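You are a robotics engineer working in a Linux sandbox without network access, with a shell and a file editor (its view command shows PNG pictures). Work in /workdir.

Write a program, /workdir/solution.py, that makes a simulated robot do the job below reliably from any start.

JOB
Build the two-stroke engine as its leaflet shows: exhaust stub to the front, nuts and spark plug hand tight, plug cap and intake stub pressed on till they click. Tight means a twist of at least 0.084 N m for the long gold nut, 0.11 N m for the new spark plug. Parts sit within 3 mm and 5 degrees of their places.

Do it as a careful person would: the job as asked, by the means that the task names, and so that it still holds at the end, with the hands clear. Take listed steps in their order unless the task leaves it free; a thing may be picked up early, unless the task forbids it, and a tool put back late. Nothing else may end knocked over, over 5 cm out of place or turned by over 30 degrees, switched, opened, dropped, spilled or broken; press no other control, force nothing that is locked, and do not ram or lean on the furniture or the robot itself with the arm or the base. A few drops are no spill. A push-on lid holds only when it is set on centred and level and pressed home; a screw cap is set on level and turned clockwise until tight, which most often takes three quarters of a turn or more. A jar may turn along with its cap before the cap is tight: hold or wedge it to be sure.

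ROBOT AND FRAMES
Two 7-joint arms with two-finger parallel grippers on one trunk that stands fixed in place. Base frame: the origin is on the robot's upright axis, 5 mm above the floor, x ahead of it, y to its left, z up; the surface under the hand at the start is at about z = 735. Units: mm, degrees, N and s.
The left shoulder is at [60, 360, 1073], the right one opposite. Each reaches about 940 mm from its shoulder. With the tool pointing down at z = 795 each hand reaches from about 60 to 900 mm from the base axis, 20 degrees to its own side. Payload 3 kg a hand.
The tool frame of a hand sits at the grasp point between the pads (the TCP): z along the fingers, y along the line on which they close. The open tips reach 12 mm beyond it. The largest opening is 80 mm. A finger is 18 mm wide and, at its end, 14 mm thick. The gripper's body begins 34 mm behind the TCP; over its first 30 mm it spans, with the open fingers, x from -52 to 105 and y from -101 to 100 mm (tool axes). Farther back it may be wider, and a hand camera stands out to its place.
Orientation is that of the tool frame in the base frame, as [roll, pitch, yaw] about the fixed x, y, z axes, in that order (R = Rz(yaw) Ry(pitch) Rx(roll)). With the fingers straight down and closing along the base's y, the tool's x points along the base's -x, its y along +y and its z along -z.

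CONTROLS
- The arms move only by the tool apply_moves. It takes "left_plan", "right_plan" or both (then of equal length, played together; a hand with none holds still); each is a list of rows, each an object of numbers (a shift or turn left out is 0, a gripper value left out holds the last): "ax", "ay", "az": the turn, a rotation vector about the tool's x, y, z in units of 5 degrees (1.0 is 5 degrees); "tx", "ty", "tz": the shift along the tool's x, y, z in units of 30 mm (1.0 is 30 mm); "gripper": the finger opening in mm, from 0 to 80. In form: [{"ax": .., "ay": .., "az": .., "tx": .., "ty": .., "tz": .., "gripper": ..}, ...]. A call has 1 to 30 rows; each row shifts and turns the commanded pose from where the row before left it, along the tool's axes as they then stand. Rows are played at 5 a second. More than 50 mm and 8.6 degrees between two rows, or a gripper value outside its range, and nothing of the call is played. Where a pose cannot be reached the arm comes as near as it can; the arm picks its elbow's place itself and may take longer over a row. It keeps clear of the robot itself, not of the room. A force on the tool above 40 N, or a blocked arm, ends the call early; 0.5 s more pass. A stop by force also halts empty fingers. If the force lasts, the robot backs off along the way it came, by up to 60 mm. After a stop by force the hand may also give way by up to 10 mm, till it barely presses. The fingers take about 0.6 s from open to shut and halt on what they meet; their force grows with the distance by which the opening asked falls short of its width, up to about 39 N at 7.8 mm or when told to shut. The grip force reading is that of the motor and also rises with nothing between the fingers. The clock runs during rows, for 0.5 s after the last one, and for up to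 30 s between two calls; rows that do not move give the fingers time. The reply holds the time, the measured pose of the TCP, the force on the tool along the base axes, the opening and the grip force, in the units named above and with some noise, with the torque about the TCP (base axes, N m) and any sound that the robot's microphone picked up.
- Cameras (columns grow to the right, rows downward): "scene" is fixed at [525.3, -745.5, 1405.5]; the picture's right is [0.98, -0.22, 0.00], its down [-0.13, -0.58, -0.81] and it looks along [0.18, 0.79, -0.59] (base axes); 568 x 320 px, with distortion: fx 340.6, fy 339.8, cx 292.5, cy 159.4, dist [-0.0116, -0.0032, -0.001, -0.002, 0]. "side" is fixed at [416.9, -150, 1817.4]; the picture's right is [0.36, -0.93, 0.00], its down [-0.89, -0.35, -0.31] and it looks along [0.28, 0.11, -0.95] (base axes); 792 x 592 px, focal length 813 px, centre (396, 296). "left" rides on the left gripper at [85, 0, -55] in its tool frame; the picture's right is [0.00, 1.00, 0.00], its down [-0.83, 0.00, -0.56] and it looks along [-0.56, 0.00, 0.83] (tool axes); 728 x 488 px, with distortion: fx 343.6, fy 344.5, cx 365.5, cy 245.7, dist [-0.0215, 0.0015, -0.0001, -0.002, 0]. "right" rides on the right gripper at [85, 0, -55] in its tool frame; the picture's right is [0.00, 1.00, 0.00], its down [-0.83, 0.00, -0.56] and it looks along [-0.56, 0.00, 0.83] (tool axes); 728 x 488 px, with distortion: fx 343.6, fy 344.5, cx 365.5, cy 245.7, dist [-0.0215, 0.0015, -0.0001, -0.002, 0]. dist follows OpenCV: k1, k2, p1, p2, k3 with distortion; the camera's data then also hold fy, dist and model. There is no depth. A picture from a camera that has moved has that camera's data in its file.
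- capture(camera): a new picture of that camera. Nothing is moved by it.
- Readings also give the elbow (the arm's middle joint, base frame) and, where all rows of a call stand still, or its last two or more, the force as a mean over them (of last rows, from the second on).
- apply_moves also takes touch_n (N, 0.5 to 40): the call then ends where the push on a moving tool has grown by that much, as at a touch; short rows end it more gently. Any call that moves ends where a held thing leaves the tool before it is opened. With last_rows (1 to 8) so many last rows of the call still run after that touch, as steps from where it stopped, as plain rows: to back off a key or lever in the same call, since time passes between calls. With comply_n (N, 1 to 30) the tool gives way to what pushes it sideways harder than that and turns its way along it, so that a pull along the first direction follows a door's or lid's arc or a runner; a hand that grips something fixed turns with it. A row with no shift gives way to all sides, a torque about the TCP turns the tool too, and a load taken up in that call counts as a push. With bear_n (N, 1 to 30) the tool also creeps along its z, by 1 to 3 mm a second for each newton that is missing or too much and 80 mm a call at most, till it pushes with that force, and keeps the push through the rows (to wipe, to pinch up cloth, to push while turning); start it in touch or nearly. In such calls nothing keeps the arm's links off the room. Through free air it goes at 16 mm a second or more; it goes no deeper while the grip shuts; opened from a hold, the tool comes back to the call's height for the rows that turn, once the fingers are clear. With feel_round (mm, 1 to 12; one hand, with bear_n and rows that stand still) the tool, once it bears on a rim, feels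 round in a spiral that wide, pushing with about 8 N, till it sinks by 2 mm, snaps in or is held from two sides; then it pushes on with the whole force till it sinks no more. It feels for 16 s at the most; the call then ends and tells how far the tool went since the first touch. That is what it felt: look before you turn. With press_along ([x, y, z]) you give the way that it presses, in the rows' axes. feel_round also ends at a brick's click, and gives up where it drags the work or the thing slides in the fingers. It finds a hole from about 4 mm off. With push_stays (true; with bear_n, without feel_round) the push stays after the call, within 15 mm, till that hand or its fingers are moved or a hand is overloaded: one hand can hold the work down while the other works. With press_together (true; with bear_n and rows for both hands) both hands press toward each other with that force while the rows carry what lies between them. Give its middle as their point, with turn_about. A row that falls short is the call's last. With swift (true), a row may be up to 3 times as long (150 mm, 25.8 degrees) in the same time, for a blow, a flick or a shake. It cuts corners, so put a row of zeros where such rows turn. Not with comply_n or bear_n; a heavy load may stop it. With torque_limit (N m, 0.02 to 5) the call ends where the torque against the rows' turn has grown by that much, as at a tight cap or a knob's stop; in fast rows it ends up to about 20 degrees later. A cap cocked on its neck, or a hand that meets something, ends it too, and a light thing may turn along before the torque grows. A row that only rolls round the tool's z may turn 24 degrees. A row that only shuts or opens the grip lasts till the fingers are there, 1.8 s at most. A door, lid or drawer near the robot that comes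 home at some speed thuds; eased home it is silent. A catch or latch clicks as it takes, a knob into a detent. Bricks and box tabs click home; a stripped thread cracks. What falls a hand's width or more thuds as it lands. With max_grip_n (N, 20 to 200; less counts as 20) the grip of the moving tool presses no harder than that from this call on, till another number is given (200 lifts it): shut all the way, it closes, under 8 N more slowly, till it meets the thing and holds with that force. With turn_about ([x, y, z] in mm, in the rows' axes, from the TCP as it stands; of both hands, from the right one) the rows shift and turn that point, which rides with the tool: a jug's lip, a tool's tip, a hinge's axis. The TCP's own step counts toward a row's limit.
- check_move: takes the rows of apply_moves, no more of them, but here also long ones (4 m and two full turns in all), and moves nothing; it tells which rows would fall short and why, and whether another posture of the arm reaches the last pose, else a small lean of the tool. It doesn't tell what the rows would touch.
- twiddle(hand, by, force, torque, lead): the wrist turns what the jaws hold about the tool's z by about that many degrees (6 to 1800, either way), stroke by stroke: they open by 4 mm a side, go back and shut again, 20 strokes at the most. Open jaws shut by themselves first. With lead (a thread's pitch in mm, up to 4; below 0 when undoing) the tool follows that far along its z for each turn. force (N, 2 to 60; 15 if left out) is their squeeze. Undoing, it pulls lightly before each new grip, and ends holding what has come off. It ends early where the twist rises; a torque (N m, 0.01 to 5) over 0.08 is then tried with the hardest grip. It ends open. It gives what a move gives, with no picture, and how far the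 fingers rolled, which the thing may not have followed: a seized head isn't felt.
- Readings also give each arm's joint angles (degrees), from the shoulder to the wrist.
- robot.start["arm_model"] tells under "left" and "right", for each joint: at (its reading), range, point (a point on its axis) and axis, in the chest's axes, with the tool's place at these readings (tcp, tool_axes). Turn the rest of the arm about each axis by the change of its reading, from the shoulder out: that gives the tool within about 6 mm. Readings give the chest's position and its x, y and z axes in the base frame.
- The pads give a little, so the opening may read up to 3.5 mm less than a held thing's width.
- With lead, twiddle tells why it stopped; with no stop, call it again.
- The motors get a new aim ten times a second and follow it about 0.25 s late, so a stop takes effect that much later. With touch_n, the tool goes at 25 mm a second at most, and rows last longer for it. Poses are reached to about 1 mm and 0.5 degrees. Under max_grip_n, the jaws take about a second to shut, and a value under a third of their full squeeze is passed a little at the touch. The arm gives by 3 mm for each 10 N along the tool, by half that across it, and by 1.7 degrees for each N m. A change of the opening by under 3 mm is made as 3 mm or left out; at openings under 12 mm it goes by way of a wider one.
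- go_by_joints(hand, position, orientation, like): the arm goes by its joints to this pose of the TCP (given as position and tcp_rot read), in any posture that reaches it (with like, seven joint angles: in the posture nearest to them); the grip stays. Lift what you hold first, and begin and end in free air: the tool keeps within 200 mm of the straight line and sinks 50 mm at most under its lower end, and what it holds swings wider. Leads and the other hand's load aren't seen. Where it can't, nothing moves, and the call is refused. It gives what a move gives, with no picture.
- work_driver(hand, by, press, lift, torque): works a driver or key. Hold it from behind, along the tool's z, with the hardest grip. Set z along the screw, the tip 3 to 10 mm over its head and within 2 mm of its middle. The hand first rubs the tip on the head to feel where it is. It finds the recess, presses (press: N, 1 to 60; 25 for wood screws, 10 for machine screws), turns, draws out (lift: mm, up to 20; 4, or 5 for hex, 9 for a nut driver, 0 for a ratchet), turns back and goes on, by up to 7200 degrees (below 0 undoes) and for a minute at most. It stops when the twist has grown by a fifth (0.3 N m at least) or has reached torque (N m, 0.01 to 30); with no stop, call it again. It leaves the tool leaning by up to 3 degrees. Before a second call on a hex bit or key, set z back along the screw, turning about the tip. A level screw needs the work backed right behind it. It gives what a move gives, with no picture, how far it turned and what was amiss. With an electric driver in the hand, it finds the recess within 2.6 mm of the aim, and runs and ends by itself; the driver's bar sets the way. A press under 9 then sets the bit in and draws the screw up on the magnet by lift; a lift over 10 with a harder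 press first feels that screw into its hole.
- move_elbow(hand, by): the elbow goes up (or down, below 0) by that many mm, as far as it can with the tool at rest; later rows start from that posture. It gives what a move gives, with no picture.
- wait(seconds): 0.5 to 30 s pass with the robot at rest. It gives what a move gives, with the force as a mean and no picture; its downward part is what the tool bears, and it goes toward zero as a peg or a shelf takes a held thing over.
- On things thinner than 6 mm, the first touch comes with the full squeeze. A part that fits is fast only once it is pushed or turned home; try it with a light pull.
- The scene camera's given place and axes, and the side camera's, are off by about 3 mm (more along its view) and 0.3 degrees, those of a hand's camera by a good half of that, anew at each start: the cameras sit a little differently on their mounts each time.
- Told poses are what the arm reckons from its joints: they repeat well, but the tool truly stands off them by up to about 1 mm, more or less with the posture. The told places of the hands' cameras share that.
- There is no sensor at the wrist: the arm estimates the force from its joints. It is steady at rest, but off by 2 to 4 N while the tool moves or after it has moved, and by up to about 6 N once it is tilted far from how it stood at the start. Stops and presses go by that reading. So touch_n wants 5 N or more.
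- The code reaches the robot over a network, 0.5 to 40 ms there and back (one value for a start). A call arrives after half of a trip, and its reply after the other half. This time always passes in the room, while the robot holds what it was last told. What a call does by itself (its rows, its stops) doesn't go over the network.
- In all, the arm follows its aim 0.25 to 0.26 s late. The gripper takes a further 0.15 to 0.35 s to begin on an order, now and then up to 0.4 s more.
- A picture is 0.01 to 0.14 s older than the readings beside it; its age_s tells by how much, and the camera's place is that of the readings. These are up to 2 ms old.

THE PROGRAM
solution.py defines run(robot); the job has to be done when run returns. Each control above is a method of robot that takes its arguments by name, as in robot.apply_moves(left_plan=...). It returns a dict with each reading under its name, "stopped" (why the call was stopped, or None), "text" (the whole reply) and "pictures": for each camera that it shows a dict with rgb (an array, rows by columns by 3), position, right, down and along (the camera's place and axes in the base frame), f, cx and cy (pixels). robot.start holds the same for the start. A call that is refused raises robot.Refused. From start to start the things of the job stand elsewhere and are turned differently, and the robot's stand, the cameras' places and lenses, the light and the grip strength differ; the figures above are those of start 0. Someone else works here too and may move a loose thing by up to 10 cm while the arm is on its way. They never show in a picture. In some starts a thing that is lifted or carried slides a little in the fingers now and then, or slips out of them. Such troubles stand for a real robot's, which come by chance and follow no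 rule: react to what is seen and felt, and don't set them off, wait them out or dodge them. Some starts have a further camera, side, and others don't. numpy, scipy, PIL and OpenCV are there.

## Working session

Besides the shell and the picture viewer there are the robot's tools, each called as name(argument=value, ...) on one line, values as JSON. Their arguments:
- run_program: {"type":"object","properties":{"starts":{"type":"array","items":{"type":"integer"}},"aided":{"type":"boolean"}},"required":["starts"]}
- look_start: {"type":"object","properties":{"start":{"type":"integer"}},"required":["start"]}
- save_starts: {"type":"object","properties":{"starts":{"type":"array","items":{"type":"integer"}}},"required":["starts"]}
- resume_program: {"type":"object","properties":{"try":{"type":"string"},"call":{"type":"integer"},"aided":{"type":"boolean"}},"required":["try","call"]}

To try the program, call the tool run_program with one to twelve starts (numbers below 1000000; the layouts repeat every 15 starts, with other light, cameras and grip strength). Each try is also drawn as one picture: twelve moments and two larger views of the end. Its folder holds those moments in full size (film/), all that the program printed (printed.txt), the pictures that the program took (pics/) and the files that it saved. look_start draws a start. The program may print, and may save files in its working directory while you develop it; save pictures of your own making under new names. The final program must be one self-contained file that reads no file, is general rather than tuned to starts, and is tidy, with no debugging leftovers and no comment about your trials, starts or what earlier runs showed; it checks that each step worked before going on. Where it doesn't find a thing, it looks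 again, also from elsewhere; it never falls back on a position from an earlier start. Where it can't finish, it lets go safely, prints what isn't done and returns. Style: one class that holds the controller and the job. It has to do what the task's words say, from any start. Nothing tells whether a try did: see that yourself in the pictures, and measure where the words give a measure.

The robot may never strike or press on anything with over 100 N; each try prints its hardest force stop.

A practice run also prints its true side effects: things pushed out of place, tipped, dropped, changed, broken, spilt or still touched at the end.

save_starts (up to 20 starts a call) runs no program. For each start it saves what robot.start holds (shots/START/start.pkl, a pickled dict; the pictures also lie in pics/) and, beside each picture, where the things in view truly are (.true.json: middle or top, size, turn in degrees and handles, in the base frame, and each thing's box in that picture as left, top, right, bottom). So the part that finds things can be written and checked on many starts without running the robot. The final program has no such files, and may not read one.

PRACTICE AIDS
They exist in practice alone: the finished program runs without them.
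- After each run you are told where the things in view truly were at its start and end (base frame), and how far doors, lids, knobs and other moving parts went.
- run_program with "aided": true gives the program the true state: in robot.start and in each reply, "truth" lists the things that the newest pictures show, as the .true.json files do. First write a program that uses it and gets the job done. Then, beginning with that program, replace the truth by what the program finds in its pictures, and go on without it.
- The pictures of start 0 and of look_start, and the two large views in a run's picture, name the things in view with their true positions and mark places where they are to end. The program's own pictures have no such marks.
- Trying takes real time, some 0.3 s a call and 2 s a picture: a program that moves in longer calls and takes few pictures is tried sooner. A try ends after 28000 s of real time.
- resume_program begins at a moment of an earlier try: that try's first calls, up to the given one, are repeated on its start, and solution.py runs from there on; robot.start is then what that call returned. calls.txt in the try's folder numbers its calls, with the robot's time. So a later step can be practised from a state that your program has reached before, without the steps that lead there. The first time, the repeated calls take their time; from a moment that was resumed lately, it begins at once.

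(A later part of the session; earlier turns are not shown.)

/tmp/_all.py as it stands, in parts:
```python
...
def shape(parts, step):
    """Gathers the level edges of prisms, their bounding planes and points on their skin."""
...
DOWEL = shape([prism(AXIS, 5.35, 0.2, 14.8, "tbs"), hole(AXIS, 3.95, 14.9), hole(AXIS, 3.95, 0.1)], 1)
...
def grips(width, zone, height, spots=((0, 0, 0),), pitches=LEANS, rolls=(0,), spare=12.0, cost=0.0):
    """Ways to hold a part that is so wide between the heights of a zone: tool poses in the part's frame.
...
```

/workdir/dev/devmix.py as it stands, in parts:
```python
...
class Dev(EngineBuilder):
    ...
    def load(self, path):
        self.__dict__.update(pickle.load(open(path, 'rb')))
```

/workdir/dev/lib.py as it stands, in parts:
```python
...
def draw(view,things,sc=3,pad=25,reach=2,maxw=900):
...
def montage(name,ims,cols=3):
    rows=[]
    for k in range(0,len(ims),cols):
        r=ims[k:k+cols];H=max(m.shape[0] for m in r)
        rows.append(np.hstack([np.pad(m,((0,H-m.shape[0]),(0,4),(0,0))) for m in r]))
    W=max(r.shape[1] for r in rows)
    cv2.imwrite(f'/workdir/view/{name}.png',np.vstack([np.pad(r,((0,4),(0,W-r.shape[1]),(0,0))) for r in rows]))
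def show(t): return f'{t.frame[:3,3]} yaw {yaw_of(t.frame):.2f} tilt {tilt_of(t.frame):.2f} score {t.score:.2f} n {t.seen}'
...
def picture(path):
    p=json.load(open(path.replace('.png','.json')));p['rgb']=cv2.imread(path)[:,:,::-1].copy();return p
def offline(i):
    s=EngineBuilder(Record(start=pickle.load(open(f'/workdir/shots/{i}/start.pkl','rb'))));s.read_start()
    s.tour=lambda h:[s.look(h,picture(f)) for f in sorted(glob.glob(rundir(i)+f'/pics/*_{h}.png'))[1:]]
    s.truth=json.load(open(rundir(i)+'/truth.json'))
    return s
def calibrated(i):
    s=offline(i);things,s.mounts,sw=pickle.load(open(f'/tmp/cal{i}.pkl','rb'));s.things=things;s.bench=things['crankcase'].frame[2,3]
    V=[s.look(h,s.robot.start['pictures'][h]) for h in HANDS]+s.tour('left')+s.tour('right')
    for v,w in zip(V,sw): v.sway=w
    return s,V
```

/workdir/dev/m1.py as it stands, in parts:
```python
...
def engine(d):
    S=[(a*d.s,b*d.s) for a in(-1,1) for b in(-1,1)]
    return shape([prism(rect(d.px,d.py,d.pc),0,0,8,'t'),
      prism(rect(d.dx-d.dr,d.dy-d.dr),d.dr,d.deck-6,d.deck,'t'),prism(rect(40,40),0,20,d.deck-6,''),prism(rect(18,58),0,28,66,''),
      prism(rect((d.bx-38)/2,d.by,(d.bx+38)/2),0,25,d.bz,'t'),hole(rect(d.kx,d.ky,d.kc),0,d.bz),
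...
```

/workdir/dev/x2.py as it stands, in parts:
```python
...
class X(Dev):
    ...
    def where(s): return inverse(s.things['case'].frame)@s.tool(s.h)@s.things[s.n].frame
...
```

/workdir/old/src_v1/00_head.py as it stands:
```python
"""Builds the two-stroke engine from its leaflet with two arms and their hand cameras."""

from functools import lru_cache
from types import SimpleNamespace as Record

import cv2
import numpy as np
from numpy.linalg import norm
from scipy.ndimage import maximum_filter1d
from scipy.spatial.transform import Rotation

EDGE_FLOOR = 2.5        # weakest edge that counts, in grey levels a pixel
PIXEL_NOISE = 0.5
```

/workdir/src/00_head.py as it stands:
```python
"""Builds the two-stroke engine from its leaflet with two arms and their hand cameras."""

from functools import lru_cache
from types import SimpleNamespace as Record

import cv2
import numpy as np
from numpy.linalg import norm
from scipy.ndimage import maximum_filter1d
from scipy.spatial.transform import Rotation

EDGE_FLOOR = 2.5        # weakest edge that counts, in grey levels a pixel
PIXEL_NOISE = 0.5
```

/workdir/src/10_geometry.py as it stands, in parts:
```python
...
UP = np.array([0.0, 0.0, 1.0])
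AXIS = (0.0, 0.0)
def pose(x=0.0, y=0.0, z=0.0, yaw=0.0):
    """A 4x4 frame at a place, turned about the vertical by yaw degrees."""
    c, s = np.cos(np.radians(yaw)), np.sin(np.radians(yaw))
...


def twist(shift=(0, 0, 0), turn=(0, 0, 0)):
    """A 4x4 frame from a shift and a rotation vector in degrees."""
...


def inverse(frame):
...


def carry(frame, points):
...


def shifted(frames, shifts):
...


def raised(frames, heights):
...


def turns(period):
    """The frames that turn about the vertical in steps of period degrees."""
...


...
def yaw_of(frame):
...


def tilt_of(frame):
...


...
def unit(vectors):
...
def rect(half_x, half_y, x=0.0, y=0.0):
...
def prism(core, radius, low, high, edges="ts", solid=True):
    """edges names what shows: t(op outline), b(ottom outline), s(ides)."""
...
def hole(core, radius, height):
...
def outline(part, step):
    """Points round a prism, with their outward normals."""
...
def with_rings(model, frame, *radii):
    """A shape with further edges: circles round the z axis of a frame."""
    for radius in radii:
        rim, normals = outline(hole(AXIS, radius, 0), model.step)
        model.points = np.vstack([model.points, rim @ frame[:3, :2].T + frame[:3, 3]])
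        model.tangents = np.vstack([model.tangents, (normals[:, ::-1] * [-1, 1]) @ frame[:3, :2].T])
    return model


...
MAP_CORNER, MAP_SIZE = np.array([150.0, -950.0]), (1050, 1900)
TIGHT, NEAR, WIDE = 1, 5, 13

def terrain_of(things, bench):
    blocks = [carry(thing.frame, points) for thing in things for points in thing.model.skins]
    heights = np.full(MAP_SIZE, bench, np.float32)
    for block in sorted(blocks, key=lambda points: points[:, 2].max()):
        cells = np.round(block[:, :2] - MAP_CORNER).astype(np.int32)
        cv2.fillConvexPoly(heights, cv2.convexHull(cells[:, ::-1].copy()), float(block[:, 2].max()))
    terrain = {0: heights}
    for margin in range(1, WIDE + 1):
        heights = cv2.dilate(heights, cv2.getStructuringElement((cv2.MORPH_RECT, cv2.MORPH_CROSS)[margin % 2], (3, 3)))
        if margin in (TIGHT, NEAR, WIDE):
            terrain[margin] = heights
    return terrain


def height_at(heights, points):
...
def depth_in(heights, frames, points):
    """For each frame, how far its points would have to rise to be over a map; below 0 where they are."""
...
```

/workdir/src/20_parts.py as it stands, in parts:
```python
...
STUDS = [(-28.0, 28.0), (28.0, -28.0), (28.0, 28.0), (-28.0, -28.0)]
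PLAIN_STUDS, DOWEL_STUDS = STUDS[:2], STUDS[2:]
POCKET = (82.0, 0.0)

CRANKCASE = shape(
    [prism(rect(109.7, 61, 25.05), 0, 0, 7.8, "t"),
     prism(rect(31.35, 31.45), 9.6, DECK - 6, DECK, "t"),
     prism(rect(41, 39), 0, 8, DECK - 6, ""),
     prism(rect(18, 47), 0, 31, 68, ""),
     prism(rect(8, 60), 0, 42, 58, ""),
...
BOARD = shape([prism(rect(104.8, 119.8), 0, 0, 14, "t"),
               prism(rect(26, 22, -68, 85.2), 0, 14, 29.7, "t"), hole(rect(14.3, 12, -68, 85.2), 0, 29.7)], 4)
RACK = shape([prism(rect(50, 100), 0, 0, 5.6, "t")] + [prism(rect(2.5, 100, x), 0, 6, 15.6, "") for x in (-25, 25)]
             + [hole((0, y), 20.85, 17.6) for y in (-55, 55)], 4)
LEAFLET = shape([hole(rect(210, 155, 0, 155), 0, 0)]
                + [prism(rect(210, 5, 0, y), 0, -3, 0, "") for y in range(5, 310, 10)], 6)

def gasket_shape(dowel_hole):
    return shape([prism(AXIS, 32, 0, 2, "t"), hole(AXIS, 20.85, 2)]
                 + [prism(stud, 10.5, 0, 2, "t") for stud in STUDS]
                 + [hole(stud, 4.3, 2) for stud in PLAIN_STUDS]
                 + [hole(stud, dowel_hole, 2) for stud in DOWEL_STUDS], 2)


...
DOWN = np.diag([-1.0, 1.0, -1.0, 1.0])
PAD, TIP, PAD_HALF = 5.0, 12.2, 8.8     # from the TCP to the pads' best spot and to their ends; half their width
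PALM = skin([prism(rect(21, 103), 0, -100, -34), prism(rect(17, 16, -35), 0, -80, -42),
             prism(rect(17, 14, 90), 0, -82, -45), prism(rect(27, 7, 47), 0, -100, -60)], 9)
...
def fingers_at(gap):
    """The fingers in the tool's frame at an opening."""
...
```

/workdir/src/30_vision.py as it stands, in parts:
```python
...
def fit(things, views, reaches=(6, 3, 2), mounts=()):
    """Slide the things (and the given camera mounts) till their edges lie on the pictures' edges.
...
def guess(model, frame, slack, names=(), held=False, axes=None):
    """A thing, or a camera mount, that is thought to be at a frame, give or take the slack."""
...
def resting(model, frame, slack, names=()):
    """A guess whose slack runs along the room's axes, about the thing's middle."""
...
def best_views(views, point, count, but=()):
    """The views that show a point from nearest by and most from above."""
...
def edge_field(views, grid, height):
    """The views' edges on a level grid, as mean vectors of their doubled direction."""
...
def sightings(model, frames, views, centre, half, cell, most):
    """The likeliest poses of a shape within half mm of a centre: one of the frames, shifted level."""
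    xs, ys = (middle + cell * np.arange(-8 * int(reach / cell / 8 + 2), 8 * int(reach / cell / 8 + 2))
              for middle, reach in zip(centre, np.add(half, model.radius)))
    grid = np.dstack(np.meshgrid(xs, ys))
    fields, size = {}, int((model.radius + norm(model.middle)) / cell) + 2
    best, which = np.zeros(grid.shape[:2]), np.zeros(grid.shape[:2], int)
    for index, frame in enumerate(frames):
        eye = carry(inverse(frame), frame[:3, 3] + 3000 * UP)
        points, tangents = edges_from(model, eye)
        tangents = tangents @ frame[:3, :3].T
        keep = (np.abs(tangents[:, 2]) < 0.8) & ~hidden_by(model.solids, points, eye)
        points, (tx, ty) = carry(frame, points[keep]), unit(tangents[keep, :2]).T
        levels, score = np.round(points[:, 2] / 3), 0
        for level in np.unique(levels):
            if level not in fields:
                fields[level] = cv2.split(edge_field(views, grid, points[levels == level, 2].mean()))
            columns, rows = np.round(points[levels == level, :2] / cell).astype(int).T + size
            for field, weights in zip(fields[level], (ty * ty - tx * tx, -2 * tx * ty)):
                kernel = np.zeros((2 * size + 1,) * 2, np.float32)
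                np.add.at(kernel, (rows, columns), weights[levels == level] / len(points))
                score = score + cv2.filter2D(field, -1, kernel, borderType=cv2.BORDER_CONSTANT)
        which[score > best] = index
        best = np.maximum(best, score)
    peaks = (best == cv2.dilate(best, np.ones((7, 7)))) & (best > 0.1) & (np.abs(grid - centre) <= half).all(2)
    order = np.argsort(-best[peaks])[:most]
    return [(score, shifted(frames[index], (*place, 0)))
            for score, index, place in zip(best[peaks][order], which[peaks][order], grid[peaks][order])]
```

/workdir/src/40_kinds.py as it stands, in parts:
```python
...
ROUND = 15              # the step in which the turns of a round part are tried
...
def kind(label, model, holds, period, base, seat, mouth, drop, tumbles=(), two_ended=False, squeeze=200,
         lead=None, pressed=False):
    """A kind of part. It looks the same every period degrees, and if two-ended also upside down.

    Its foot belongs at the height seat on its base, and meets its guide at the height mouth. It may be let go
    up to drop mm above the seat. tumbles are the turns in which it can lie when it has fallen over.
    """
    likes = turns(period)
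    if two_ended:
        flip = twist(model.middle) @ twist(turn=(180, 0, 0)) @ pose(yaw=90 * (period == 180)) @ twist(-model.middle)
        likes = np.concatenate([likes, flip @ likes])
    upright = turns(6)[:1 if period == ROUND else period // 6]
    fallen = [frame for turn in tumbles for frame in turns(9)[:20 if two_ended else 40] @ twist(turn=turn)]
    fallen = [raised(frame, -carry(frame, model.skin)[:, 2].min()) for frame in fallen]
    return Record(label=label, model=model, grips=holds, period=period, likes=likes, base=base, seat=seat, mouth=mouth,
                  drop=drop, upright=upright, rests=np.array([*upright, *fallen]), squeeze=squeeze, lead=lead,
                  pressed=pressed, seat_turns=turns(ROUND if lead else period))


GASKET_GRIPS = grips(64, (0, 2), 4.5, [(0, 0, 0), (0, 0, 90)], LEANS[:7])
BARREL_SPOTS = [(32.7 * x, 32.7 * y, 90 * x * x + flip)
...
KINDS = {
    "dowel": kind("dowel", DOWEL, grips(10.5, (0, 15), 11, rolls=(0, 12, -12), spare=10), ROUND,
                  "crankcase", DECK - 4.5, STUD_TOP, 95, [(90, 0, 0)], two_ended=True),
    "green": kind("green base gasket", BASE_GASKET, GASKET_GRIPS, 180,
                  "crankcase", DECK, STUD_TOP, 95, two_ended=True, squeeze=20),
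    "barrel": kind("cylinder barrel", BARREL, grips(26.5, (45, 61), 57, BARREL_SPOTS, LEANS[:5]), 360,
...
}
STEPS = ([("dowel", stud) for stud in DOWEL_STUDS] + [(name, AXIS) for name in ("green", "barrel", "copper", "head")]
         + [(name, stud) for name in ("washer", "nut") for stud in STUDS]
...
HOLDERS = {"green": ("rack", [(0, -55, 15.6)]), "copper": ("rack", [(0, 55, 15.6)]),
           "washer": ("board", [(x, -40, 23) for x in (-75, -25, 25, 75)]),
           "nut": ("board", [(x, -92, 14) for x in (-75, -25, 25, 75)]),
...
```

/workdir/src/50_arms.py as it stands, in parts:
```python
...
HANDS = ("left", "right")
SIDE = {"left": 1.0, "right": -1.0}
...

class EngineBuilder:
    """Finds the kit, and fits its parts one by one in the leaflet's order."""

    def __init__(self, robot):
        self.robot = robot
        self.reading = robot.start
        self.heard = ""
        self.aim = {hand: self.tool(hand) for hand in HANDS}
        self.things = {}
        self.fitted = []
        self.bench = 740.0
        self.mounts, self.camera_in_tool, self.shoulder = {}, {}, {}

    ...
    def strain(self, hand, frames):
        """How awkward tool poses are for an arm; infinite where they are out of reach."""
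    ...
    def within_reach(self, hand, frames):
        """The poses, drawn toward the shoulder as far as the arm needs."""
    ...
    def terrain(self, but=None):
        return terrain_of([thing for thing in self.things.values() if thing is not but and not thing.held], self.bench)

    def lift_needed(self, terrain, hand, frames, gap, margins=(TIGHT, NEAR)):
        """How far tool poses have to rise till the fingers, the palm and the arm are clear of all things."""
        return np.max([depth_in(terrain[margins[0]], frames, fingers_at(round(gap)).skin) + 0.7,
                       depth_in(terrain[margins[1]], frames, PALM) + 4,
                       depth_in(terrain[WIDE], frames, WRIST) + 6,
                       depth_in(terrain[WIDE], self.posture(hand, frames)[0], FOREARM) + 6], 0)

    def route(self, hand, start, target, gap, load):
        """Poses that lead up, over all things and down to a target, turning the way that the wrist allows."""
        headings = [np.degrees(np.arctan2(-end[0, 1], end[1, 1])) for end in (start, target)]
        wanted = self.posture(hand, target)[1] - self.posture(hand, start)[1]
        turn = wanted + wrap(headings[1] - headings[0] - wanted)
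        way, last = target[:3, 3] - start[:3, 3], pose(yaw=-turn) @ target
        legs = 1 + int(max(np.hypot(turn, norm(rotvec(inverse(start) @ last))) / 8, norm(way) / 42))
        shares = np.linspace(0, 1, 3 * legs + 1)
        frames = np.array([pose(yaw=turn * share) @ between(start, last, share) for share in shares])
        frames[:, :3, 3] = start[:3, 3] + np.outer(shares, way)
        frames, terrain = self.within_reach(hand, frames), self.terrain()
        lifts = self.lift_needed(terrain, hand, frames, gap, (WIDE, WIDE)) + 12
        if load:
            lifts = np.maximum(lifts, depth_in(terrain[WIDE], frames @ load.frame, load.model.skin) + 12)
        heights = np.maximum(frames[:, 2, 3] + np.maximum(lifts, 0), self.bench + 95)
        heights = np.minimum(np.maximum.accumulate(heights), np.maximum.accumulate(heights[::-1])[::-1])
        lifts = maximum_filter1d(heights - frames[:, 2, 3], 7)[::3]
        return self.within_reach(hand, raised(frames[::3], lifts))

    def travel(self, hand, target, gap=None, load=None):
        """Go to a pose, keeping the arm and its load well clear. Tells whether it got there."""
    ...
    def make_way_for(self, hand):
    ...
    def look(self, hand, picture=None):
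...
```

View /workdir/view/l.png

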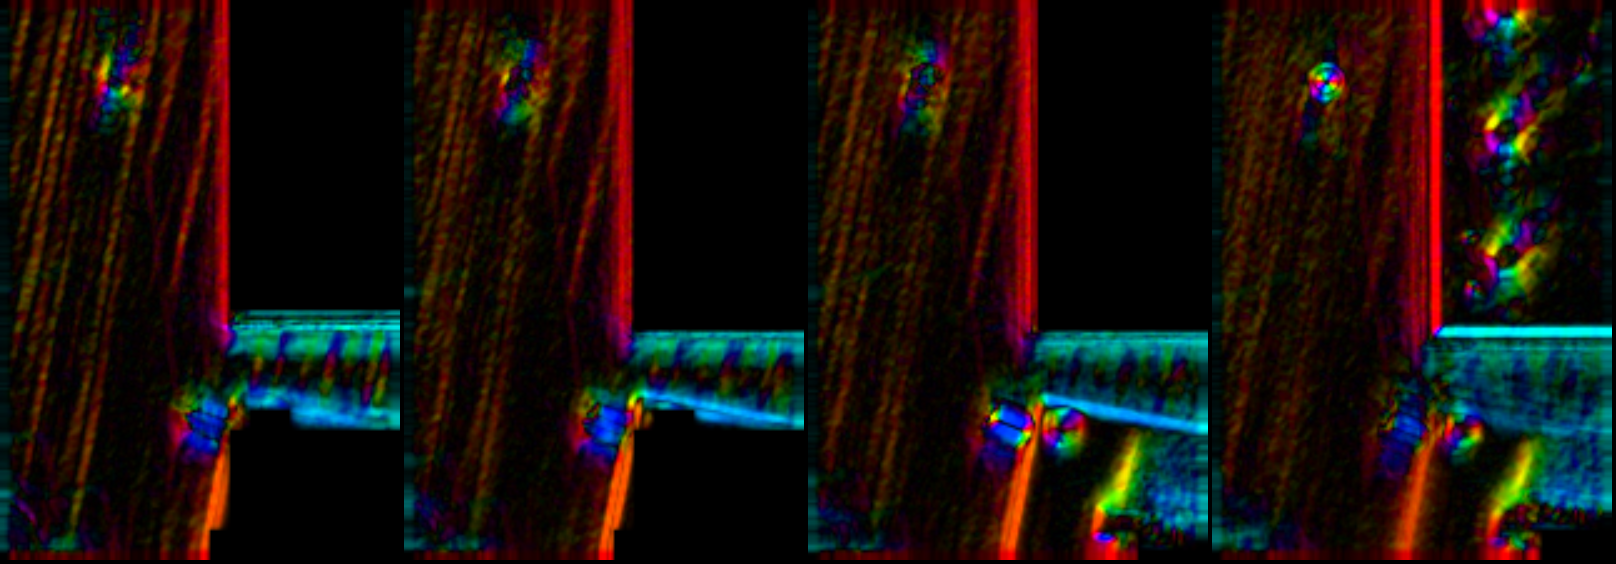

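```bash
cd /workdir && python3 - <<'EOF'
p='src/30_vision.py'; s=open(p).read()
a=s.index('        levels, score = np.round'); b=s.index('        which[score > best] = index')
s=s[:a]+'''        facing = (ty - 1j * tx) ** 2
        lengthwise = (facing * facing.sum().conjugate()).real > 0
        levels, cells = np.round(points[:, 2] / 3), np.round(points[:, 1::-1] / cell).astype(int) + size
        scores = []
        for group in (lengthwise == value for value in np.unique(lengthwise)):
            scores.append(np.zeros(grid.shape[:2], np.float32))
            for level in np.unique(levels[group]):
                if level not in fields:
                    fields[level] = cv2.split(edge_field(views, grid, points[levels == level, 2].mean()))
                chosen = group & (levels == level)
                for field, weights in zip(fields[level], (facing.real, facing.imag)):
                    kernel = np.zeros((2 * size + 1,) * 2, np.float32)
                    np.add.at(kernel, tuple(cells[chosen].T), weights[chosen] / group.sum())
                    scores[-1] += cv2.filter2D(field, -1, kernel, borderType=cv2.BORDER_CONSTANT)
        score = np.sqrt(np.maximum(scores[0], 0) * np.maximum(scores[-1], 0))
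'''+s[b:]
s=s.replace("best, which = np.zeros(grid.shape[:2]), np.zeros","best, which = np.zeros(grid.shape[:2], np.float32), np.zeros")
open(p,'w').write(s)
EOF
export OMP_NUM_THREADS=1; python3 /tmp/f1.py 0 2 > /tmp/a.txt & python3 -m cProfile -s tottime /tmp/f1.py 11 14 | head -16 | cut -c1-330 > /tmp/b.txt; wait; cat /tmp/a.txt /tmp/b.txt
```

```text
0 barrel 0.84(2/-0) 0.22(47) turns 0.84(2/-0) 0.81(18/180) head 0.95(1/-0) 0.24(710) reed 0.93(0/0) 0.39(12/1) dowel 0.78(0) 0.73(0) 0.50(389L) 0.40(381L) 0.38(352) coarse 0.46* 0.32* 0.24 0.22 0.22 0.21 0.21 0.20 0.20 59s
2 barrel 0.84(2/0) 0.22(386) turns 0.84(2/0) 0.79(18/-180) head 0.94(1/0) 0.33(58) reed 0.88(1/-0) 0.30(499) dowel 0.72(0) 0.66(1) 0.40(471) 0.39(348L) 0.34(5L) coarse 0.44* 0.37* 0.21 0.20* 0.20 0.19 0.19 0.18 0.18 58s
11 leaf 0.97 rack 0.85 | green 0.88 copper 0.86 washer 0.83 0.82 0.81 0.82 nut 0.70 0.69 0.71 0.67 plug 0.80 cap 0.93 stub 0.87 reed 0.00
 barrel 0.75(17/-180) 0.26(456) turns 0.75(17/-180) 0.79(1/0) head 0.92(1/0) 0.30(58) reed 0.89(1/0) 0.37(12/-0) dowel 0.86(1) 0.61(1) 0.38(379L) 0.37(414) 0.36(461) coarse 0.42* 0.37* 0.21 0.21 0.21 0.20 0.20 0.19 0.18 59s
14 leaf 0.98 rack 0.92 | green 0.89 copper 0.89 washer 0.86 0.77 0.79 0.83 nut 0.68 0.67 0.64 0.65 plug 0.78 cap 0.94 stub 0.83 reed 0.00
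 barrel 0.82(1/0) 0.23(331) turns 0.82(1/0) 0.77(18/-180) head 0.93(1/-0) 0.34(55) reed 0.87(1/-1) 0.34(13/-1) dowel 0.61(2) 0.58(1L) 0.46(539L) 0.40(476L) 0.39(562L) coarse 0.40* 0.28* 0.23 0.22 0.21 0.20 0.20 0.19 0.19 57s
         9470034 function calls (9397089 primitive calls) in 117.198 seconds

   Ordered by: internal time

   ncalls  tottime  percall  cumtime  percall filename:lineno(function)
    29496   78.343    0.003   78.343    0.003 {filter2D}
    37226    8.418    0.000   16.023    0.000 _all.py:218(hidden_by)
   907717    8.077    0.000    8.077    0.000 {method 'reduce' of 'numpy.ufunc' objects}
      300    3.456    0.012   25.567    0.085 _all.py:533(edge_field)
     9360    3.446    0.000    3.446    0.000 {remap}
       64    1.708    0.027  108.358    1.693 _all.py:554(sightings)
     4047    1.226    0.000    1.226    0.000 {GaussianBlur}
```

```bash
cd /workdir && python3 - <<'EOF'
p='src/30_vision.py'; s=open(p).read()
s=s.replace('''        points, (tx, ty) = carry(frame, points[keep]), unit(tangents[keep, :2]).T
        facing = (ty - 1j * tx) ** 2
''','''        levels = np.round(carry(frame, points)[:, 2] / 3)
        keep &= (levels[:, None] == levels[keep]).mean(1) > 0.07
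        points, levels, (tx, ty) = carry(frame, points[keep]), levels[keep], unit(tangents[keep, :2]).T
        facing = (ty - 1j * tx) ** 2
''').replace('''        levels, cells = np.round(points[:, 2] / 3), np.round(points[:, 1::-1] / cell).astype(int) + size
        scores = []
''','''        cells, scores = np.round(points[:, 1::-1] / cell).astype(int) + size, []
''')
open(p,'w').write(s)
p='src/10_geometry.py'; s=open(p).read()
s=s.replace("outline(hole(AXIS, radius, 0), model.step)","outline(hole(AXIS, radius, 0), model.step / 2)")
s=s.replace("TIGHT, NEAR, WIDE = 1, 5, 13","TIGHT, CLOSE, NEAR, WIDE = MARGINS = 1, 2, 6, 13").replace("if margin in (TIGHT, NEAR, WIDE):","if margin in MARGINS:")
open(p,'w').write(s)
p='src/20_parts.py'; s=open(p).read()
s=s.replace("hole(rect(14.3, 12, -68, 85.2), 0, 29.7)], 4)","""hole(rect(14.3, 12, -68, 85.2), 0, 29.7)]
              + [prism((x, y), 3, 14, top, "") for x in PEGS for y, top in ((-92, 19), (-40, 28))], 4)""").replace("POCKET = (82.0, 0.0)\n","POCKET = (82.0, 0.0)\nPEGS = (-75, -25, 25, 75)\n")
open(p,'w').write(s)
p='src/40_kinds.py'; s=open(p).read()
s=s.replace("for x in (-75, -25, 25, 75)","for x in PEGS")
open(p,'w').write(s)
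p='src/50_arms.py'; s=open(p).read()
s=s.replace('''frames, gap, margins=(TIGHT, NEAR)):''','''frames, gaps, margin=TIGHT):''').replace('''        return np.max([depth_in(terrain[margins[0]], frames, fingers_at(round(gap)).skin) + 0.7,
                       depth_in(terrain[margins[1]], frames, PALM) + 4,''','''        return np.max([*(depth_in(terrain[margin], frames, fingers_at(round(gap)).skin) + 0.7 for gap in gaps),
                       depth_in(terrain[max(margin, CLOSE)], frames, PALM) + 3,''').replace("frames, gap, (WIDE, WIDE)) + 12","frames, (gap, gap / 3), WIDE) + 12")
s=s.replace('''        self.heard = ""
''','').replace("        self.fitted = []\n","        self.fitted, self.missing = [], {}\n")
s=s.replace('''class EngineBuilder:''','''class Setback(Exception):
    """A step went wrong and may be tried again."""


class EngineBuilder:''')
open(p,'w').write(s)
EOF
cat > src/55_survey.py <<'EOF'
    def sight(self, hand, point, heading, pitch, distance):
        """The tool pose that has a point in the middle of the hand's picture."""
        camera = self.camera_in_tool[hand]
        return pose(*point, heading) @ DOWN @ twist(turn=(0, pitch, 0)) @ twist(-carry(camera, UP * distance))

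    def look_from(self, hand, frame):
        frame = self.within_reach(hand, frame)
        lift = self.lift_needed(self.terrain(), hand, frame, [80], WIDE) + 15
        self.make_way_for(hand)
        self.travel(hand, self.within_reach(hand, raised(frame, max(0.0, lift))), gap=80)
        return self.look(hand)

    def look_at(self, point, distance, count, but=None):
        """Pictures of a point from several sides, by the hand that gets them most easily."""
        terrain, choices = self.terrain(but), []
        for hand in HANDS:
            frames = np.array([self.sight(hand, point, heading, pitch, distance * farther) for farther in (1, 1.5)
                               for heading in range(0, 360, 20) for pitch in (20, 5, -10, -25)])
            frames = frames[np.isfinite(self.strain(hand, frames)) & (frames[:, 2, 3] > self.bench + 90)]
            rays = (frames @ self.camera_in_tool[hand])[:, :3, 3] - point
            lines = point + np.linspace(0.12, 1, 60)[:, None, None] * rays
            cost = (self.strain(hand, frames) / 2 + 4 * norm(rays, axis=1) / distance - 4 * unit(rays)[:, 2]
                    + norm(frames[:, :3, 0] - self.tool(hand)[:3, 0], axis=1) / 2
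                    + 6 * (height_at(terrain[NEAR], lines) > lines[..., 2]).any(0)
                    + np.clip(self.lift_needed(terrain, hand, frames, [80], WIDE) + 15, 0, 60) / 6)
            total, chosen = norm(self.tool(hand)[:3, 3] - point) / 250, []
            for _ in range(count * (len(frames) > 0)):
                best = cost.argmin()
                total += cost[best]
                chosen.append(frames[best])
                cost = cost + 10 * np.maximum(0, 0.6 - norm(unit(rays) - unit(rays[best]), axis=1))
            choices += [(total, hand, chosen)] * bool(chosen)
        _, hand, chosen = min(choices, key=lambda choice: choice[0], default=(0, None, []))
        return [self.look_from(hand, frame) for frame in chosen]

    def tour(self, hand):
        """Pictures of one hand's half of the bench, and of the crankcase from several sides."""
        side, case = SIDE[hand], self.things["crankcase"].frame[:3, 3]
        stops = [((-130, 300 * side - 60, 0), 0, 18, 340), ((-130, 60 * side - 60, 0), 20, 18, 340),
                 ((0, 0, 110), -10, -20, 250), ((0, 0, 110), 85, -15, 250),
                 ((130, 80 * side - 60, 0), 130, 34, 380), ((130, 330 * side - 60, 0), 140, 34, 340),
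                 ((0, 300 * side - 60, 0), 80, 10, 320)]
        return [self.look_from(hand, self.sight(hand, case + offset, -side * heading, pitch, distance))
                for offset, heading, pitch, distance in stops]

    # ---- finding things

    def register(self, name, thing, views=()):
        thing.names, self.things[name] = (name,), thing
        self.missing.pop(name, None)
        for view in views:
            view.blockers = [entry for entry in view.blockers if entry[0] != name] + [(name, thing.model, thing.frame)]

    def find_crankcase(self, views):
        found, frames = [], [pose(0, 0, self.bench, yaw) for yaw in range(-135, -44, 3)]
        for view in views:
            for _, frame in sightings(CRANKCASE, frames, [view], (700, 0), (300, 550), 3.5, 3):
                found.append(guess(CRANKCASE, frame, [10, 10, 10, 0.003, 0.003, 5]))
                fit(found[-1:], [view], (8, 4, 2))
        return max((case for case in found if case.score > 0.68 and case.seen > 200),
                   key=lambda case: (case.score - 0.45) * case.seen, default=None)

    def find_fixture(self, model, lean, views, place, reaches):
        """The best fit of a board or the like near a place in the crankcase's frame, turned much like it."""
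        case = self.things["crankcase"].frame
        frames = [pose(0, 0, self.bench, yaw_of(case) + yaw) @ lean for yaw in range(-39, 40, 3)]
        found = [resting(model, frame, [20, 20, 1, 0.003, 0.003, 5])
                 for _, frame in sightings(model, frames, views, carry(case, place)[:2], (220, 220), 2.5, 5)]
        for thing in found:
            fit([thing], views, reaches)
        return max((thing for thing in found if thing.score > 0.5), key=lambda thing: thing.score, default=None)

    def match(self, name, frame, views, reaches=(5, 3, 2), tilt=0.02):
        """The named part, fitted to the views from a frame on."""
        part = kind_of(name)
        spin = 0.01 if part.period == ROUND and abs(frame[2, 2]) > 0.9 else 4
        thing = resting(part.model, frame, [4, 4, 0.3 + tilt / 2, tilt, tilt, spin], (name,))
        fit([thing], best_views(views, carry(frame, part.model.middle) + 3 * UP, 4, (name,)), reaches)
        return thing

    def candidates(self, name, views, centre, half):
        """Fits of the named part where it may rest on the bench or on a known thing, the likelier ways first."""
        part, heights = kind_of(name), self.terrain()[0]
        tops = self.terrain(but="leaflet")[0][::5, ::5]
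        cell = float(np.clip(part.model.radius / 18, 1.0, 2.5))

        def supported(frame):
            nearby = shifted(frame, [(x, y, 0) for x in (-2, 2) for y in (-2, 2)])
            return np.abs(depth_in(heights, nearby, part.model.skin)).min() < 1.5

        for rests, level in product(part.rests, np.unique(tops)):
            places = 5 * np.argwhere(tops == level) + MAP_CORNER
            places = places[(np.abs(places - centre) <= half).all(1)]
            if len(places) < 40:
                continue
            low, high = places.min(0), places.max(0)
            seen = sightings(part.model, raised(rests, level), views, (low + high) / 2, (high - low) / 2, cell, 40)
            for frame in [frame for score, frame in seen if score > 0.17 and supported(frame)][:6]:
                thing = self.match(name, frame, views, tilt=0.02 if tilt_of(frame) < 20 else 1.5)
                if part.period >= 180 and thing.score > 0.45:
                    thing = max((self.match(name, thing.frame @ turn, views) for turn in turns(90)),
                                key=lambda turned: turned.score)
                yield thing

    def spot(self, name, views, centre, half):
        """Look for a part in the views, and take a closer look at what may be it. Tells whether it is found."""
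        doubtful = []
        for thing in self.candidates(name, views, centre, half):
            if thing.score > 0.7 and thing.seen > len(thing.model.points):
                self.register(name, thing, views)
                return True
            doubtful += [thing] * int(thing.score > 0.4)
        for thing in sorted(doubtful, key=lambda thing: -thing.score)[:4]:
            closer = self.look_at(carry(thing.frame, thing.model.middle), 190, 2)
            thing = self.match(name, thing.frame, closer, (8, 4, 2), thing.slack[3])
            if thing.score > FOUND:
                self.register(name, thing, views)
                return True
        return False

    def search(self, name):
        """Find a part that is not where it was: round that place first, then on the whole bench."""
        place, case = self.missing[name], self.things["crankcase"].frame[:2, 3]
        if place is not None:
            views = self.look_at(np.append(place[:2], self.bench), 330, 3)
            if self.spot(name, views, place[:2], (170, 170)):
                return
        if not self.spot(name, self.tour("left") + self.tour("right"), case - (0, 50), (380, 560)):
            raise Setback("it could not be found")

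    def survey(self):
        """Find the crankcase, true up the hand cameras on it, and find all the rest round it."""
        views = [self.look(hand, self.robot.start["pictures"][hand]) for hand in HANDS]
        case = self.find_crankcase(views)
        for hand, out in product(HANDS, (150, 400)):
            high = pose(480, out * SIDE[hand], self.bench + 390) @ DOWN
            case = case or self.find_crankcase([self.look_from(hand, high)])
        if case is None:
            raise Setback("the crankcase could not be found")
        self.register("crankcase", case, views)
        self.bench = case.frame[2, 3]
        self.register("leaflet", guess(BEHIND_CRANKCASE, case.frame, np.ones(6)))
        views += self.tour("left") + self.tour("right")
        mounts = [self.mounts[hand] for hand in HANDS]
        fit([case], views, (12, 7, 4), mounts)
        self.bench = case.frame[2, 3]
        for view in views:
            view.blockers = view.blockers[:1] + [("crankcase", CRANKCASE, case.frame)]
        for name, (model, lean, place, reaches) in FIXTURES.items():
            if fixture := self.find_fixture(model, lean, views, place, reaches):
                self.register(name, fixture, views)
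        fit([self.things[name] for name in ("crankcase", "board", "rack") if name in self.things],
            views, (3, 2, 2), mounts + [view.sway for view in views])
        self.bench = case.frame[2, 3]
        self.missing = dict.fromkeys(SEATS)
        for name, (holder, place) in HOLDERS.items():
            if holder in self.things:
                thing = self.match(name, self.things[holder].frame @ pose(*place), views)
                if thing.score > FOUND:
                    self.register(name, thing, views)
        for name in sorted(self.missing, key=lambda name: -kind_of(name).model.radius):
            self.spot(name, views, case.frame[:2, 3] - (0, 50), (350, 520))

EOF
python3 - <<'EOF'
p='/workdir/src/40_kinds.py'; s=open(p).read()
a=s.index('STEPS = (')
s=s[:a]+'''
# The parts in the leaflet's order, each with its place on its base.
SEATS = {**{f"dowel {i + 1}": stud for i, stud in enumerate(DOWEL_STUDS)},
         "green": AXIS, "barrel": AXIS, "copper": AXIS, "head": AXIS,
         **{f"{name} {i + 1}": stud for name in ("washer", "nut") for i, stud in enumerate(STUDS)},
         "plug": AXIS, "cap": AXIS, "reed": POCKET, "stub": AXIS}

# The pegs, holes and rails that the kit's holders have for the parts.
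HOLDERS = {"green": ("rack", (0, -55, 15.6)), "copper": ("rack", (0, 55, 15.6)),
           **{f"washer {i + 1}": ("board", (x, -40, 23)) for i, x in enumerate(PEGS)},
           **{f"nut {i + 1}": ("board", (x, -92, 14)) for i, x in enumerate(PEGS)},
           "plug": ("board", (25, 20, 6.5)), "cap": ("board", (72, 75, 14)),
           "stub": ("board", (0, 85, 8.7)), "reed": ("board", (-68, 85.2, 5))}

# How each fixture leans, on which side of the crankcase it is sought, and how far its edges are followed.
FIXTURES = {"leaflet": (LEAFLET, twist((0, 0, 5.5), (60, 0, 0)), (0, 210, 0), (24, 12, 6, 3)),
            "board": (BOARD, np.eye(4), (280, 30, 0), (6, 3, 2)),
            "rack": (RACK, np.eye(4), (-330, 0, 0), (6, 3, 2))}


def kind_of(name):
    return KINDS[name.split()[0]]


'''
a=s.index('    upright = turns(6)'); b=s.index('GASKET_GRIPS')
s=s[:a]+'''    rests = [turns(6)[:1 if period == ROUND else period // 6]]
    for fallen in (twist(turn=turn) for turn in tumbles):
        rests.append(turns(12)[:15 if two_ended else 30] @ raised(fallen, -carry(fallen, model.skin)[:, 2].min()))
    return Record(label=label, model=model, grips=holds, period=period, likes=likes, base=base, seat=seat, mouth=mouth,
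                  drop=drop, rests=rests, squeeze=squeeze, lead=lead, pressed=pressed,
                  seat_turns=turns(ROUND if lead else period))


'''+s[b:]
open(p,'w').write(s)
p='/workdir/src/20_parts.py'; s=open(p).read()
s=s.replace('''

def gasket_shape''','''BEHIND_CRANKCASE = shape([prism(rect(330, 90, 0, 340), 0, 0, 280, "")], 20)     # kept clear till the leaflet is found


def gasket_shape''',1)
open(p,'w').write(s)
p='/workdir/src/00_head.py'; s=open(p).read()
s=s.replace('from functools import lru_cache\n','from functools import lru_cache\nfrom itertools import product\n').replace('PIXEL_NOISE = 0.5\n','PIXEL_NOISE = 0.5\nFOUND = 0.55            # the share of its edges that has to show for a thing to count as found\n')
open(p,'w').write(s)
p='/workdir/src/50_arms.py'; s=open(p).read()
s=s.replace("terrain_of([thing for thing in self.things.values() if thing is not but and not thing.held], self.bench)","terrain_of([thing for name, thing in self.things.items() if name != but and not thing.held], self.bench)")
open(p,'w').write(s)
EOF
cat > src/60_plan.py <<'EOF'
    # ---- planning

    def crowding(self, terrain, hand, tools, gaps):
        """How far tool poses have to rise to be clear, and a cost for how close they then still are."""
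        lifts = np.maximum(0.0, self.lift_needed(terrain, hand, tools, gaps))
        return lifts, np.clip(self.lift_needed(terrain, hand, tools, gaps[-1:], NEAR) - lifts, 0, 8) / 5

    def best_taking(self, terrain, hand, part, frame, grip):
        """The easiest way to get a grip on a part at a frame: its cost, the part's like frame, and the tool in it."""
        likes = frame @ part.likes
        cost = self.strain(hand, raised(likes @ grip.taking, [[0], [50]])).max(0)
        likes, cost = likes[np.isfinite(cost)], cost[np.isfinite(cost)]
        if not len(likes):
            return Record(cost=np.inf)
        tools = likes @ grip.taking
        lifts, crowded = self.crowding(terrain, hand, tools, [grip.width, grip.opening])
        length = norm(grip.zone[-1] - grip.zone[0])
        zone = carry(inverse(grip.frame), grip.zone) - lifts[:, None, None] * tools[:, None, 2, :3]
        inside = np.minimum(PAD_HALF - np.abs(zone[..., 0]), np.minimum(TIP - zone[..., 2], zone[..., 2] + 5))
        bite = (inside > min(1.5, length / 5)).mean(1) * length / min(length, 10)
        cost = np.where(bite < 0.4, np.inf, cost + crowded + 5 * np.maximum(0, 1 - bite))
        best = cost.argmin()
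        return Record(cost=cost[best], hand=hand, grip=grip, like=likes[best],
                      tool=inverse(likes[best]) @ raised(tools[best], lifts[best]))

    def best_setting(self, terrain, hand, goal, hold, width):
        """The easiest of a goal's frames for a part with the tool at `hold` in it, and how far it has to fall."""
        cost = self.strain(hand, raised(goal.frames @ hold, [[0], [goal.depth + 20]])).max(0)
        frames, cost = goal.frames[np.isfinite(cost)], cost[np.isfinite(cost)]
        if not len(frames):
            return Record(cost=np.inf)
        drops, crowded = self.crowding(terrain, hand, frames @ hold, [width, width + 8])
        cost = np.where(drops > goal.drop, np.inf, cost + crowded + 2 * drops / (goal.drop + 4))
        best = cost.argmin()
        return Record(cost=cost[best], frame=frames[best], drop=drops[best])

    def plan(self, name, frame, goal=None, terrain=None, grips=None):
        """The hand and grip that bring a part from a frame to a goal most easily, or None."""
        part, best = kind_of(name), Record(cost=np.inf)
        terrain = terrain or self.terrain(but=name)
        for grip, hand in product(sorted(grips or part.grips, key=lambda grip: grip.cost), HANDS):
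            if grip.cost >= best.cost:
                break
            way = self.best_taking(terrain, hand, part, frame, grip)
            way.cost += grip.cost
            if goal and way.cost < best.cost:
                way.cost += self.best_setting(terrain, hand, goal, grip.frame, grip.width).cost
            best = min(best, way, key=lambda option: option.cost)
        return best if np.isfinite(best.cost) else None

    def seat_of(self, name, base=None):
        """The goal for a part on the engine."""
        part = kind_of(name)
        seat = (self.things[part.base].frame if base is None else base) @ pose(*SEATS[name], part.seat)
        return Record(frames=seat @ part.seat_turns, depth=part.mouth - part.seat, drop=part.drop, base=part.base)

EOF
cat > /tmp/s2.py <<'EOF'
exec(open('/workdir/dev/lib.py').read())
for i in map(int,sys.argv[1:]):
    s=offline(i);t0=time.time();VV=[];tour=s.tour;n=[]
    def t2(h): v=tour(h);VV.extend(v);return v
    s.tour=t2;s.look_at=lambda p,d,c:(n.append(1),VV)[1]
    s.survey();e=[]
    for k,t in s.things.items():
        T=[x for x in s.truth if {'head':'finned head','plug':'spark'}.get(k,k.split()[0]) in x['name']]
        if T: e.append((round(min(norm(carry(t.frame,t.model.middle)-x['centre']) for x in T),1),k))
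    print(i,'missing',list(s.missing),len(s.things),'worst',sorted(e)[-2:],'closeups',len(n),f'{time.time()-t0:.0f}s',flush=True)
    pickle.dump((s.things,s.mounts,s.bench),open(f'/workdir/dev/world{i}.pkl','wb'))
EOF
export OMP_NUM_THREADS=1; python3 /tmp/s2.py 0 1 2 3 4 5 6 7 > /tmp/a.txt & python3 /tmp/s2.py 8 9 10 11 12 13 14 > /tmp/b.txt; wait; cat /tmp/a.txt /tmp/b.txt | sed 's/np.float64//g'
```

```text
0 missing [] 22 worst [((1.3), 'nut 4'), ((1.6), 'barrel')] closeups 0 22s
1 missing [] 22 worst [((1.9), 'dowel 2'), ((2.1), 'dowel 1')] closeups 1 33s
2 missing [] 22 worst [((1.6), 'washer 2'), ((1.9), 'washer 3')] closeups 1 33s
3 missing [] 22 worst [((1.3), 'washer 4'), ((1.6), 'nut 4')] closeups 1 32s
4 missing [] 22 worst [((1.2), 'washer 4'), ((1.3), 'washer 3')] closeups 2 42s
5 missing [] 22 worst [((1.3), 'dowel 2'), ((1.3), 'washer 4')] closeups 1 31s
6 missing [] 22 worst [((1.3), 'head'), ((1.9), 'barrel')] closeups 0 19s
7 missing [] 22 worst [((1.5), 'washer 3'), ((1.9), 'barrel')] closeups 1 28s
8 missing [] 22 worst [((438.2), 'washer 3'), ((438.2), 'washer 4')] closeups 4 35s
9 missing [] 22 worst [((1.9), 'nut 4'), ((2.1), 'dowel 2')] closeups 0 23s
10 missing [] 22 worst [((1.4), 'plug'), ((1.5), 'nut 1')] closeups 0 21s
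11 missing [] 22 worst [((1.3), 'washer 4'), ((1.4), 'washer 3')] closeups 1 32s
12 missing [] 22 worst [((1.1), 'washer 2'), ((1.2), 'barrel')] closeups 0 19s
13 missing [] 22 worst [((1.3), 'washer 4'), ((1.7), 'barrel')] closeups 1 30s
14 missing ['dowel 2'] 21 worst [((2.0), 'nut 3'), ((2.0), 'nut 4')] closeups 4 39s
```

```bash
cd /workdir && cat > /tmp/f4.py <<'EOF'
exec(open('/workdir/dev/lib.py').read())
T=pickle.load(open('dev/world8.pkl','rb'))[0]
for k in ('board','rack','washer 1','washer 3','nut 1'): print(k,show(T[k]))
s,V=calibrated(8);case=s.things['crankcase'].frame
for v in V: v.blockers=v.blockers[:2]
fr=[pose(0,0,s.bench,yaw_of(case)+y) for y in range(-39,40,3)]
for a,f in sightings(BOARD,fr,V,carry(case,(280,30,0))[:2],(220,220),2.5,5):
    t=resting(BOARD,f,[20,20,1,.003,.003,5]);fit([t],V,(6,3,2));print(round(a,2),f[:3,3],yaw_of(f),show(t))
s,V=calibrated(14);K=KINDS['dowel']
for a,f in sightings(K.model,raised(K.rests[1],s.bench),V,(568,37),(15,15),1.,2): print(a,show(s.match('dowel 1',f,V,tilt=1.5)))
EOF
python3 /tmp/f4.py
```

```text
board [739.46  18.17 747.73] yaw -73.04 tilt 0.00 score 0.95 n 2553
rack [571.4  588.87 747.24] yaw -68.71 tilt 0.00 score 0.89 n 1408
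washer 1 [456.85 453.37 807.31] yaw 0.00 tilt 0.00 score 0.67 n 320
washer 3 [456.85 453.37 807.31] yaw 0.00 tilt 0.00 score 0.67 n 320
nut 1 [629.92  63.12 762.03] yaw -73.20 tilt 0.00 score 0.79 n 646
0.61 [738.44  19.27 747.51] -73.73779092023344 [739.46  18.18 747.75] yaw -73.03 tilt 0.00 score 0.95 n 2557
0.26 [685.94   1.77 747.51] -73.73779092023344 [687.69   2.4  747.68] yaw -73.02 tilt 0.00 score 0.39 n 2571
0.26 [773.44  29.27 747.51] -73.73779092023344 [772.24  28.22 747.69] yaw -73.02 tilt 0.00 score 0.46 n 2615
0.25 [758.44 -43.23 747.51] -73.73779092023344 [758.06 -42.57 747.75] yaw -72.98 tilt 0.00 score 0.34 n 2420
0.22 [760.94  24.27 747.51] -73.73779092023344 [762.39  25.2  747.71] yaw -73.05 tilt 0.00 score 0.48 n 2597
0.27267802 [561.87  35.4  746.47] yaw 118.76 tilt 86.88 score 0.52 n 377
0.19283937 [582.    35.   748.16] yaw 96.00 tilt 90.00 score 0.00 n 0
```

```bash
cd /workdir && python3 - <<'EOF'
p='/workdir/src/55_survey.py'; s=open(p).read()
s=s.replace('''                if thing.score > FOUND:
                    self.register(name, thing, views)
        for name in sorted''','''                if thing.score > LIKELY:
                    self.register(name, thing, views)
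        for name in sorted''')
s=s.replace("[4, 4, 0.3 + tilt / 2, tilt, tilt, spin]","[4, 4, 0.1 + tilt / 8, tilt, tilt, spin]")
s=s.replace('''            return np.abs(depth_in(heights, nearby, part.model.skin)).min() < 1.5
''','''            on_known_edges = np.mean(known_edges.query(carry(frame, part.model.points))[0] < 3)
            return np.abs(depth_in(heights, nearby, part.model.skin)).min() < 1.5 and on_known_edges < 0.6
''').replace("def supported(frame)","def plausible(frame)").replace("and supported(frame)","and plausible(frame)")
s=s.replace('''        cell = float(np.clip(part.model.radius / 18, 1.0, 2.5))
''','''        known_edges = KDTree(np.vstack([carry(thing.frame, thing.model.points) for thing in self.things.values()]))
        cell = float(np.clip(part.model.radius / 18, 1.0, 2.5))
''').replace("int(thing.score > 0.4)","int(thing.score > LIKELY)").replace("else 1.5)","else 0.5)")
open(p,'w').write(s)
p='/workdir/src/00_head.py'; s=open(p).read()
s=s.replace('from scipy.spatial.transform','from scipy.spatial import KDTree\nfrom scipy.spatial.transform')
s=s.rstrip('\n')+'\nLIKELY = 0.35           # the share that makes a place worth a closer look\n\n'
open(p,'w').write(s)
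EOF
cat > /tmp/p1.py <<'EOF'
exec(open('/workdir/dev/lib.py').read())
def desc(g): 
    r=Rotation.from_matrix(g.taking[:3,:3]).apply(UP);return f'{np.degrees(np.arccos(-r[2])):.0f}'
for i in map(int,sys.argv[1:]):
    s=offline(i);s.things,s.mounts,s.bench=pickle.load(open(f'/workdir/dev/world{i}.pkl','rb'));t0=time.time();out=f'{i}:'
    if 'dowel 2' not in s.things: s.register('dowel 2',guess(DOWEL,pose(568,37,s.bench+5.3,113)@twist(turn=(90,0,0))@pose(z=-7.5),[1]*6))
    first={n:s.plan(n,s.things[n].frame) for n in ('reed','stub','cap')}
    for n in SEATS:
        t=s.things[n];g=s.seat_of(n);w=s.plan(n,t.frame,g);K=kind_of(n);T=s.terrain(n)
        if w:
            b=s.best_setting(T,w.hand,g,w.grip.frame,w.grip.width)
            if w.cost>5 or i==0: out+=f' {n[0:2]+n[-1]} {w.hand[0].upper()}{desc(w.grip)}/{w.cost:.0f}/d{b.drop:.0f}'
        else: out+=f' [{n} NONE take:{bool(s.plan(n,t.frame))} early:{bool(first.get(n))} set:{"".join(h[0] for h in HANDS if min(s.best_setting(T,h,g,q.frame,q.width).cost for q in K.grips)<99)}]'
        t.frame=raised(g.frames[0],-6*bool(K.lead))
        if K.lead and not s.plan(n,t.frame,grips=K.grips[:1]): out+=f' [{n} NO SCREW]'
    print(out,f'{time.time()-t0:.0f}s',flush=True)
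EOF
export OMP_NUM_THREADS=1; (python3 /tmp/s2.py 8; python3 /tmp/p1.py 8 9 10 11 12 13 14) > /tmp/b.txt & python3 /tmp/p1.py 0 1 2 3 4 5 6 7 > /tmp/a.txt; wait; cat /tmp/a.txt /tmp/b.txt | sed 's/np.float64//g'
```

```text
0: do1 L12/8/d61 do2 R54/19/d12 grn L0/2/d7 bal R0/2/d1 cor L0/0/d3 hed L0/0/d0 wa1 R12/1/d4 wa2 R0/0/d3 wa3 R0/1/d3 wa4 R0/0/d3 nu1 R12/1/d0 nu2 R0/0/d0 nu3 R0/0/d0 nu4 R0/0/d0 plg R0/0/d0 cap R12/1/d0 [reed NONE take:False early:False set:r] stb R24/3/d0 1s
1: [dowel 2 NONE take:False early:False set:lr] bal R0/5/d1 1s
2: [dowel 1 NONE take:False early:False set:lr] red R45/10/d4 1s
3: [dowel 1 NONE take:False early:False set:lr] cor L35/11/d10 [reed NONE take:False early:False set:r] 2s
4: red R24/8/d3 1s
5: [dowel 1 NONE take:False early:False set:lr] do2 L12/7/d61 [reed NONE take:True early:True set:lr] 1s
6: 1s
7: do1 L12/6/d66 do2 L12/6/d95 [reed NONE take:True early:True set:lr] 1s
8 missing ['washer 1', 'washer 2', 'washer 3', 'washer 4'] 18 worst [((1.4), 'barrel'), ((1.4), 'head')] closeups 17 42sTraceback (most recent call last):
  File "/tmp/p1.py", line 9, in <module>
    t=s.things[n];g=s.seat_of(n);w=s.plan(n,t.frame,g);K=kind_of(n);T=s.terrain(n)
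      ~~~~~~~~^^^
KeyError: 'washer 1'
```

```bash
cd /workdir && cat > /tmp/f5.py <<'EOF'
exec(open('/workdir/dev/lib.py').read())
ims=[]
for i in (8,0):
    s,V=calibrated(i);B=s.things['board'];B.model=BOARD;s.register('board',B,V)
    t=s.match('washer 1',B.frame@pose(-75,-40,23),V);print(show(t))
    W=best_views(V,t.frame[:3,3]+9*UP,4);ims+=[cv2.resize(draw(v,[t],6,8),(220,220)) for v in W]
montage('l',ims,8)
EOF
python3 /tmp/f5.py
```

```text
[679.32  78.25 770.75] yaw -73.04 tilt 0.00 score 0.00 n 0
[ 719.05 -179.34  758.66] yaw -77.89 tilt 0.00 score 0.00 n 0
```

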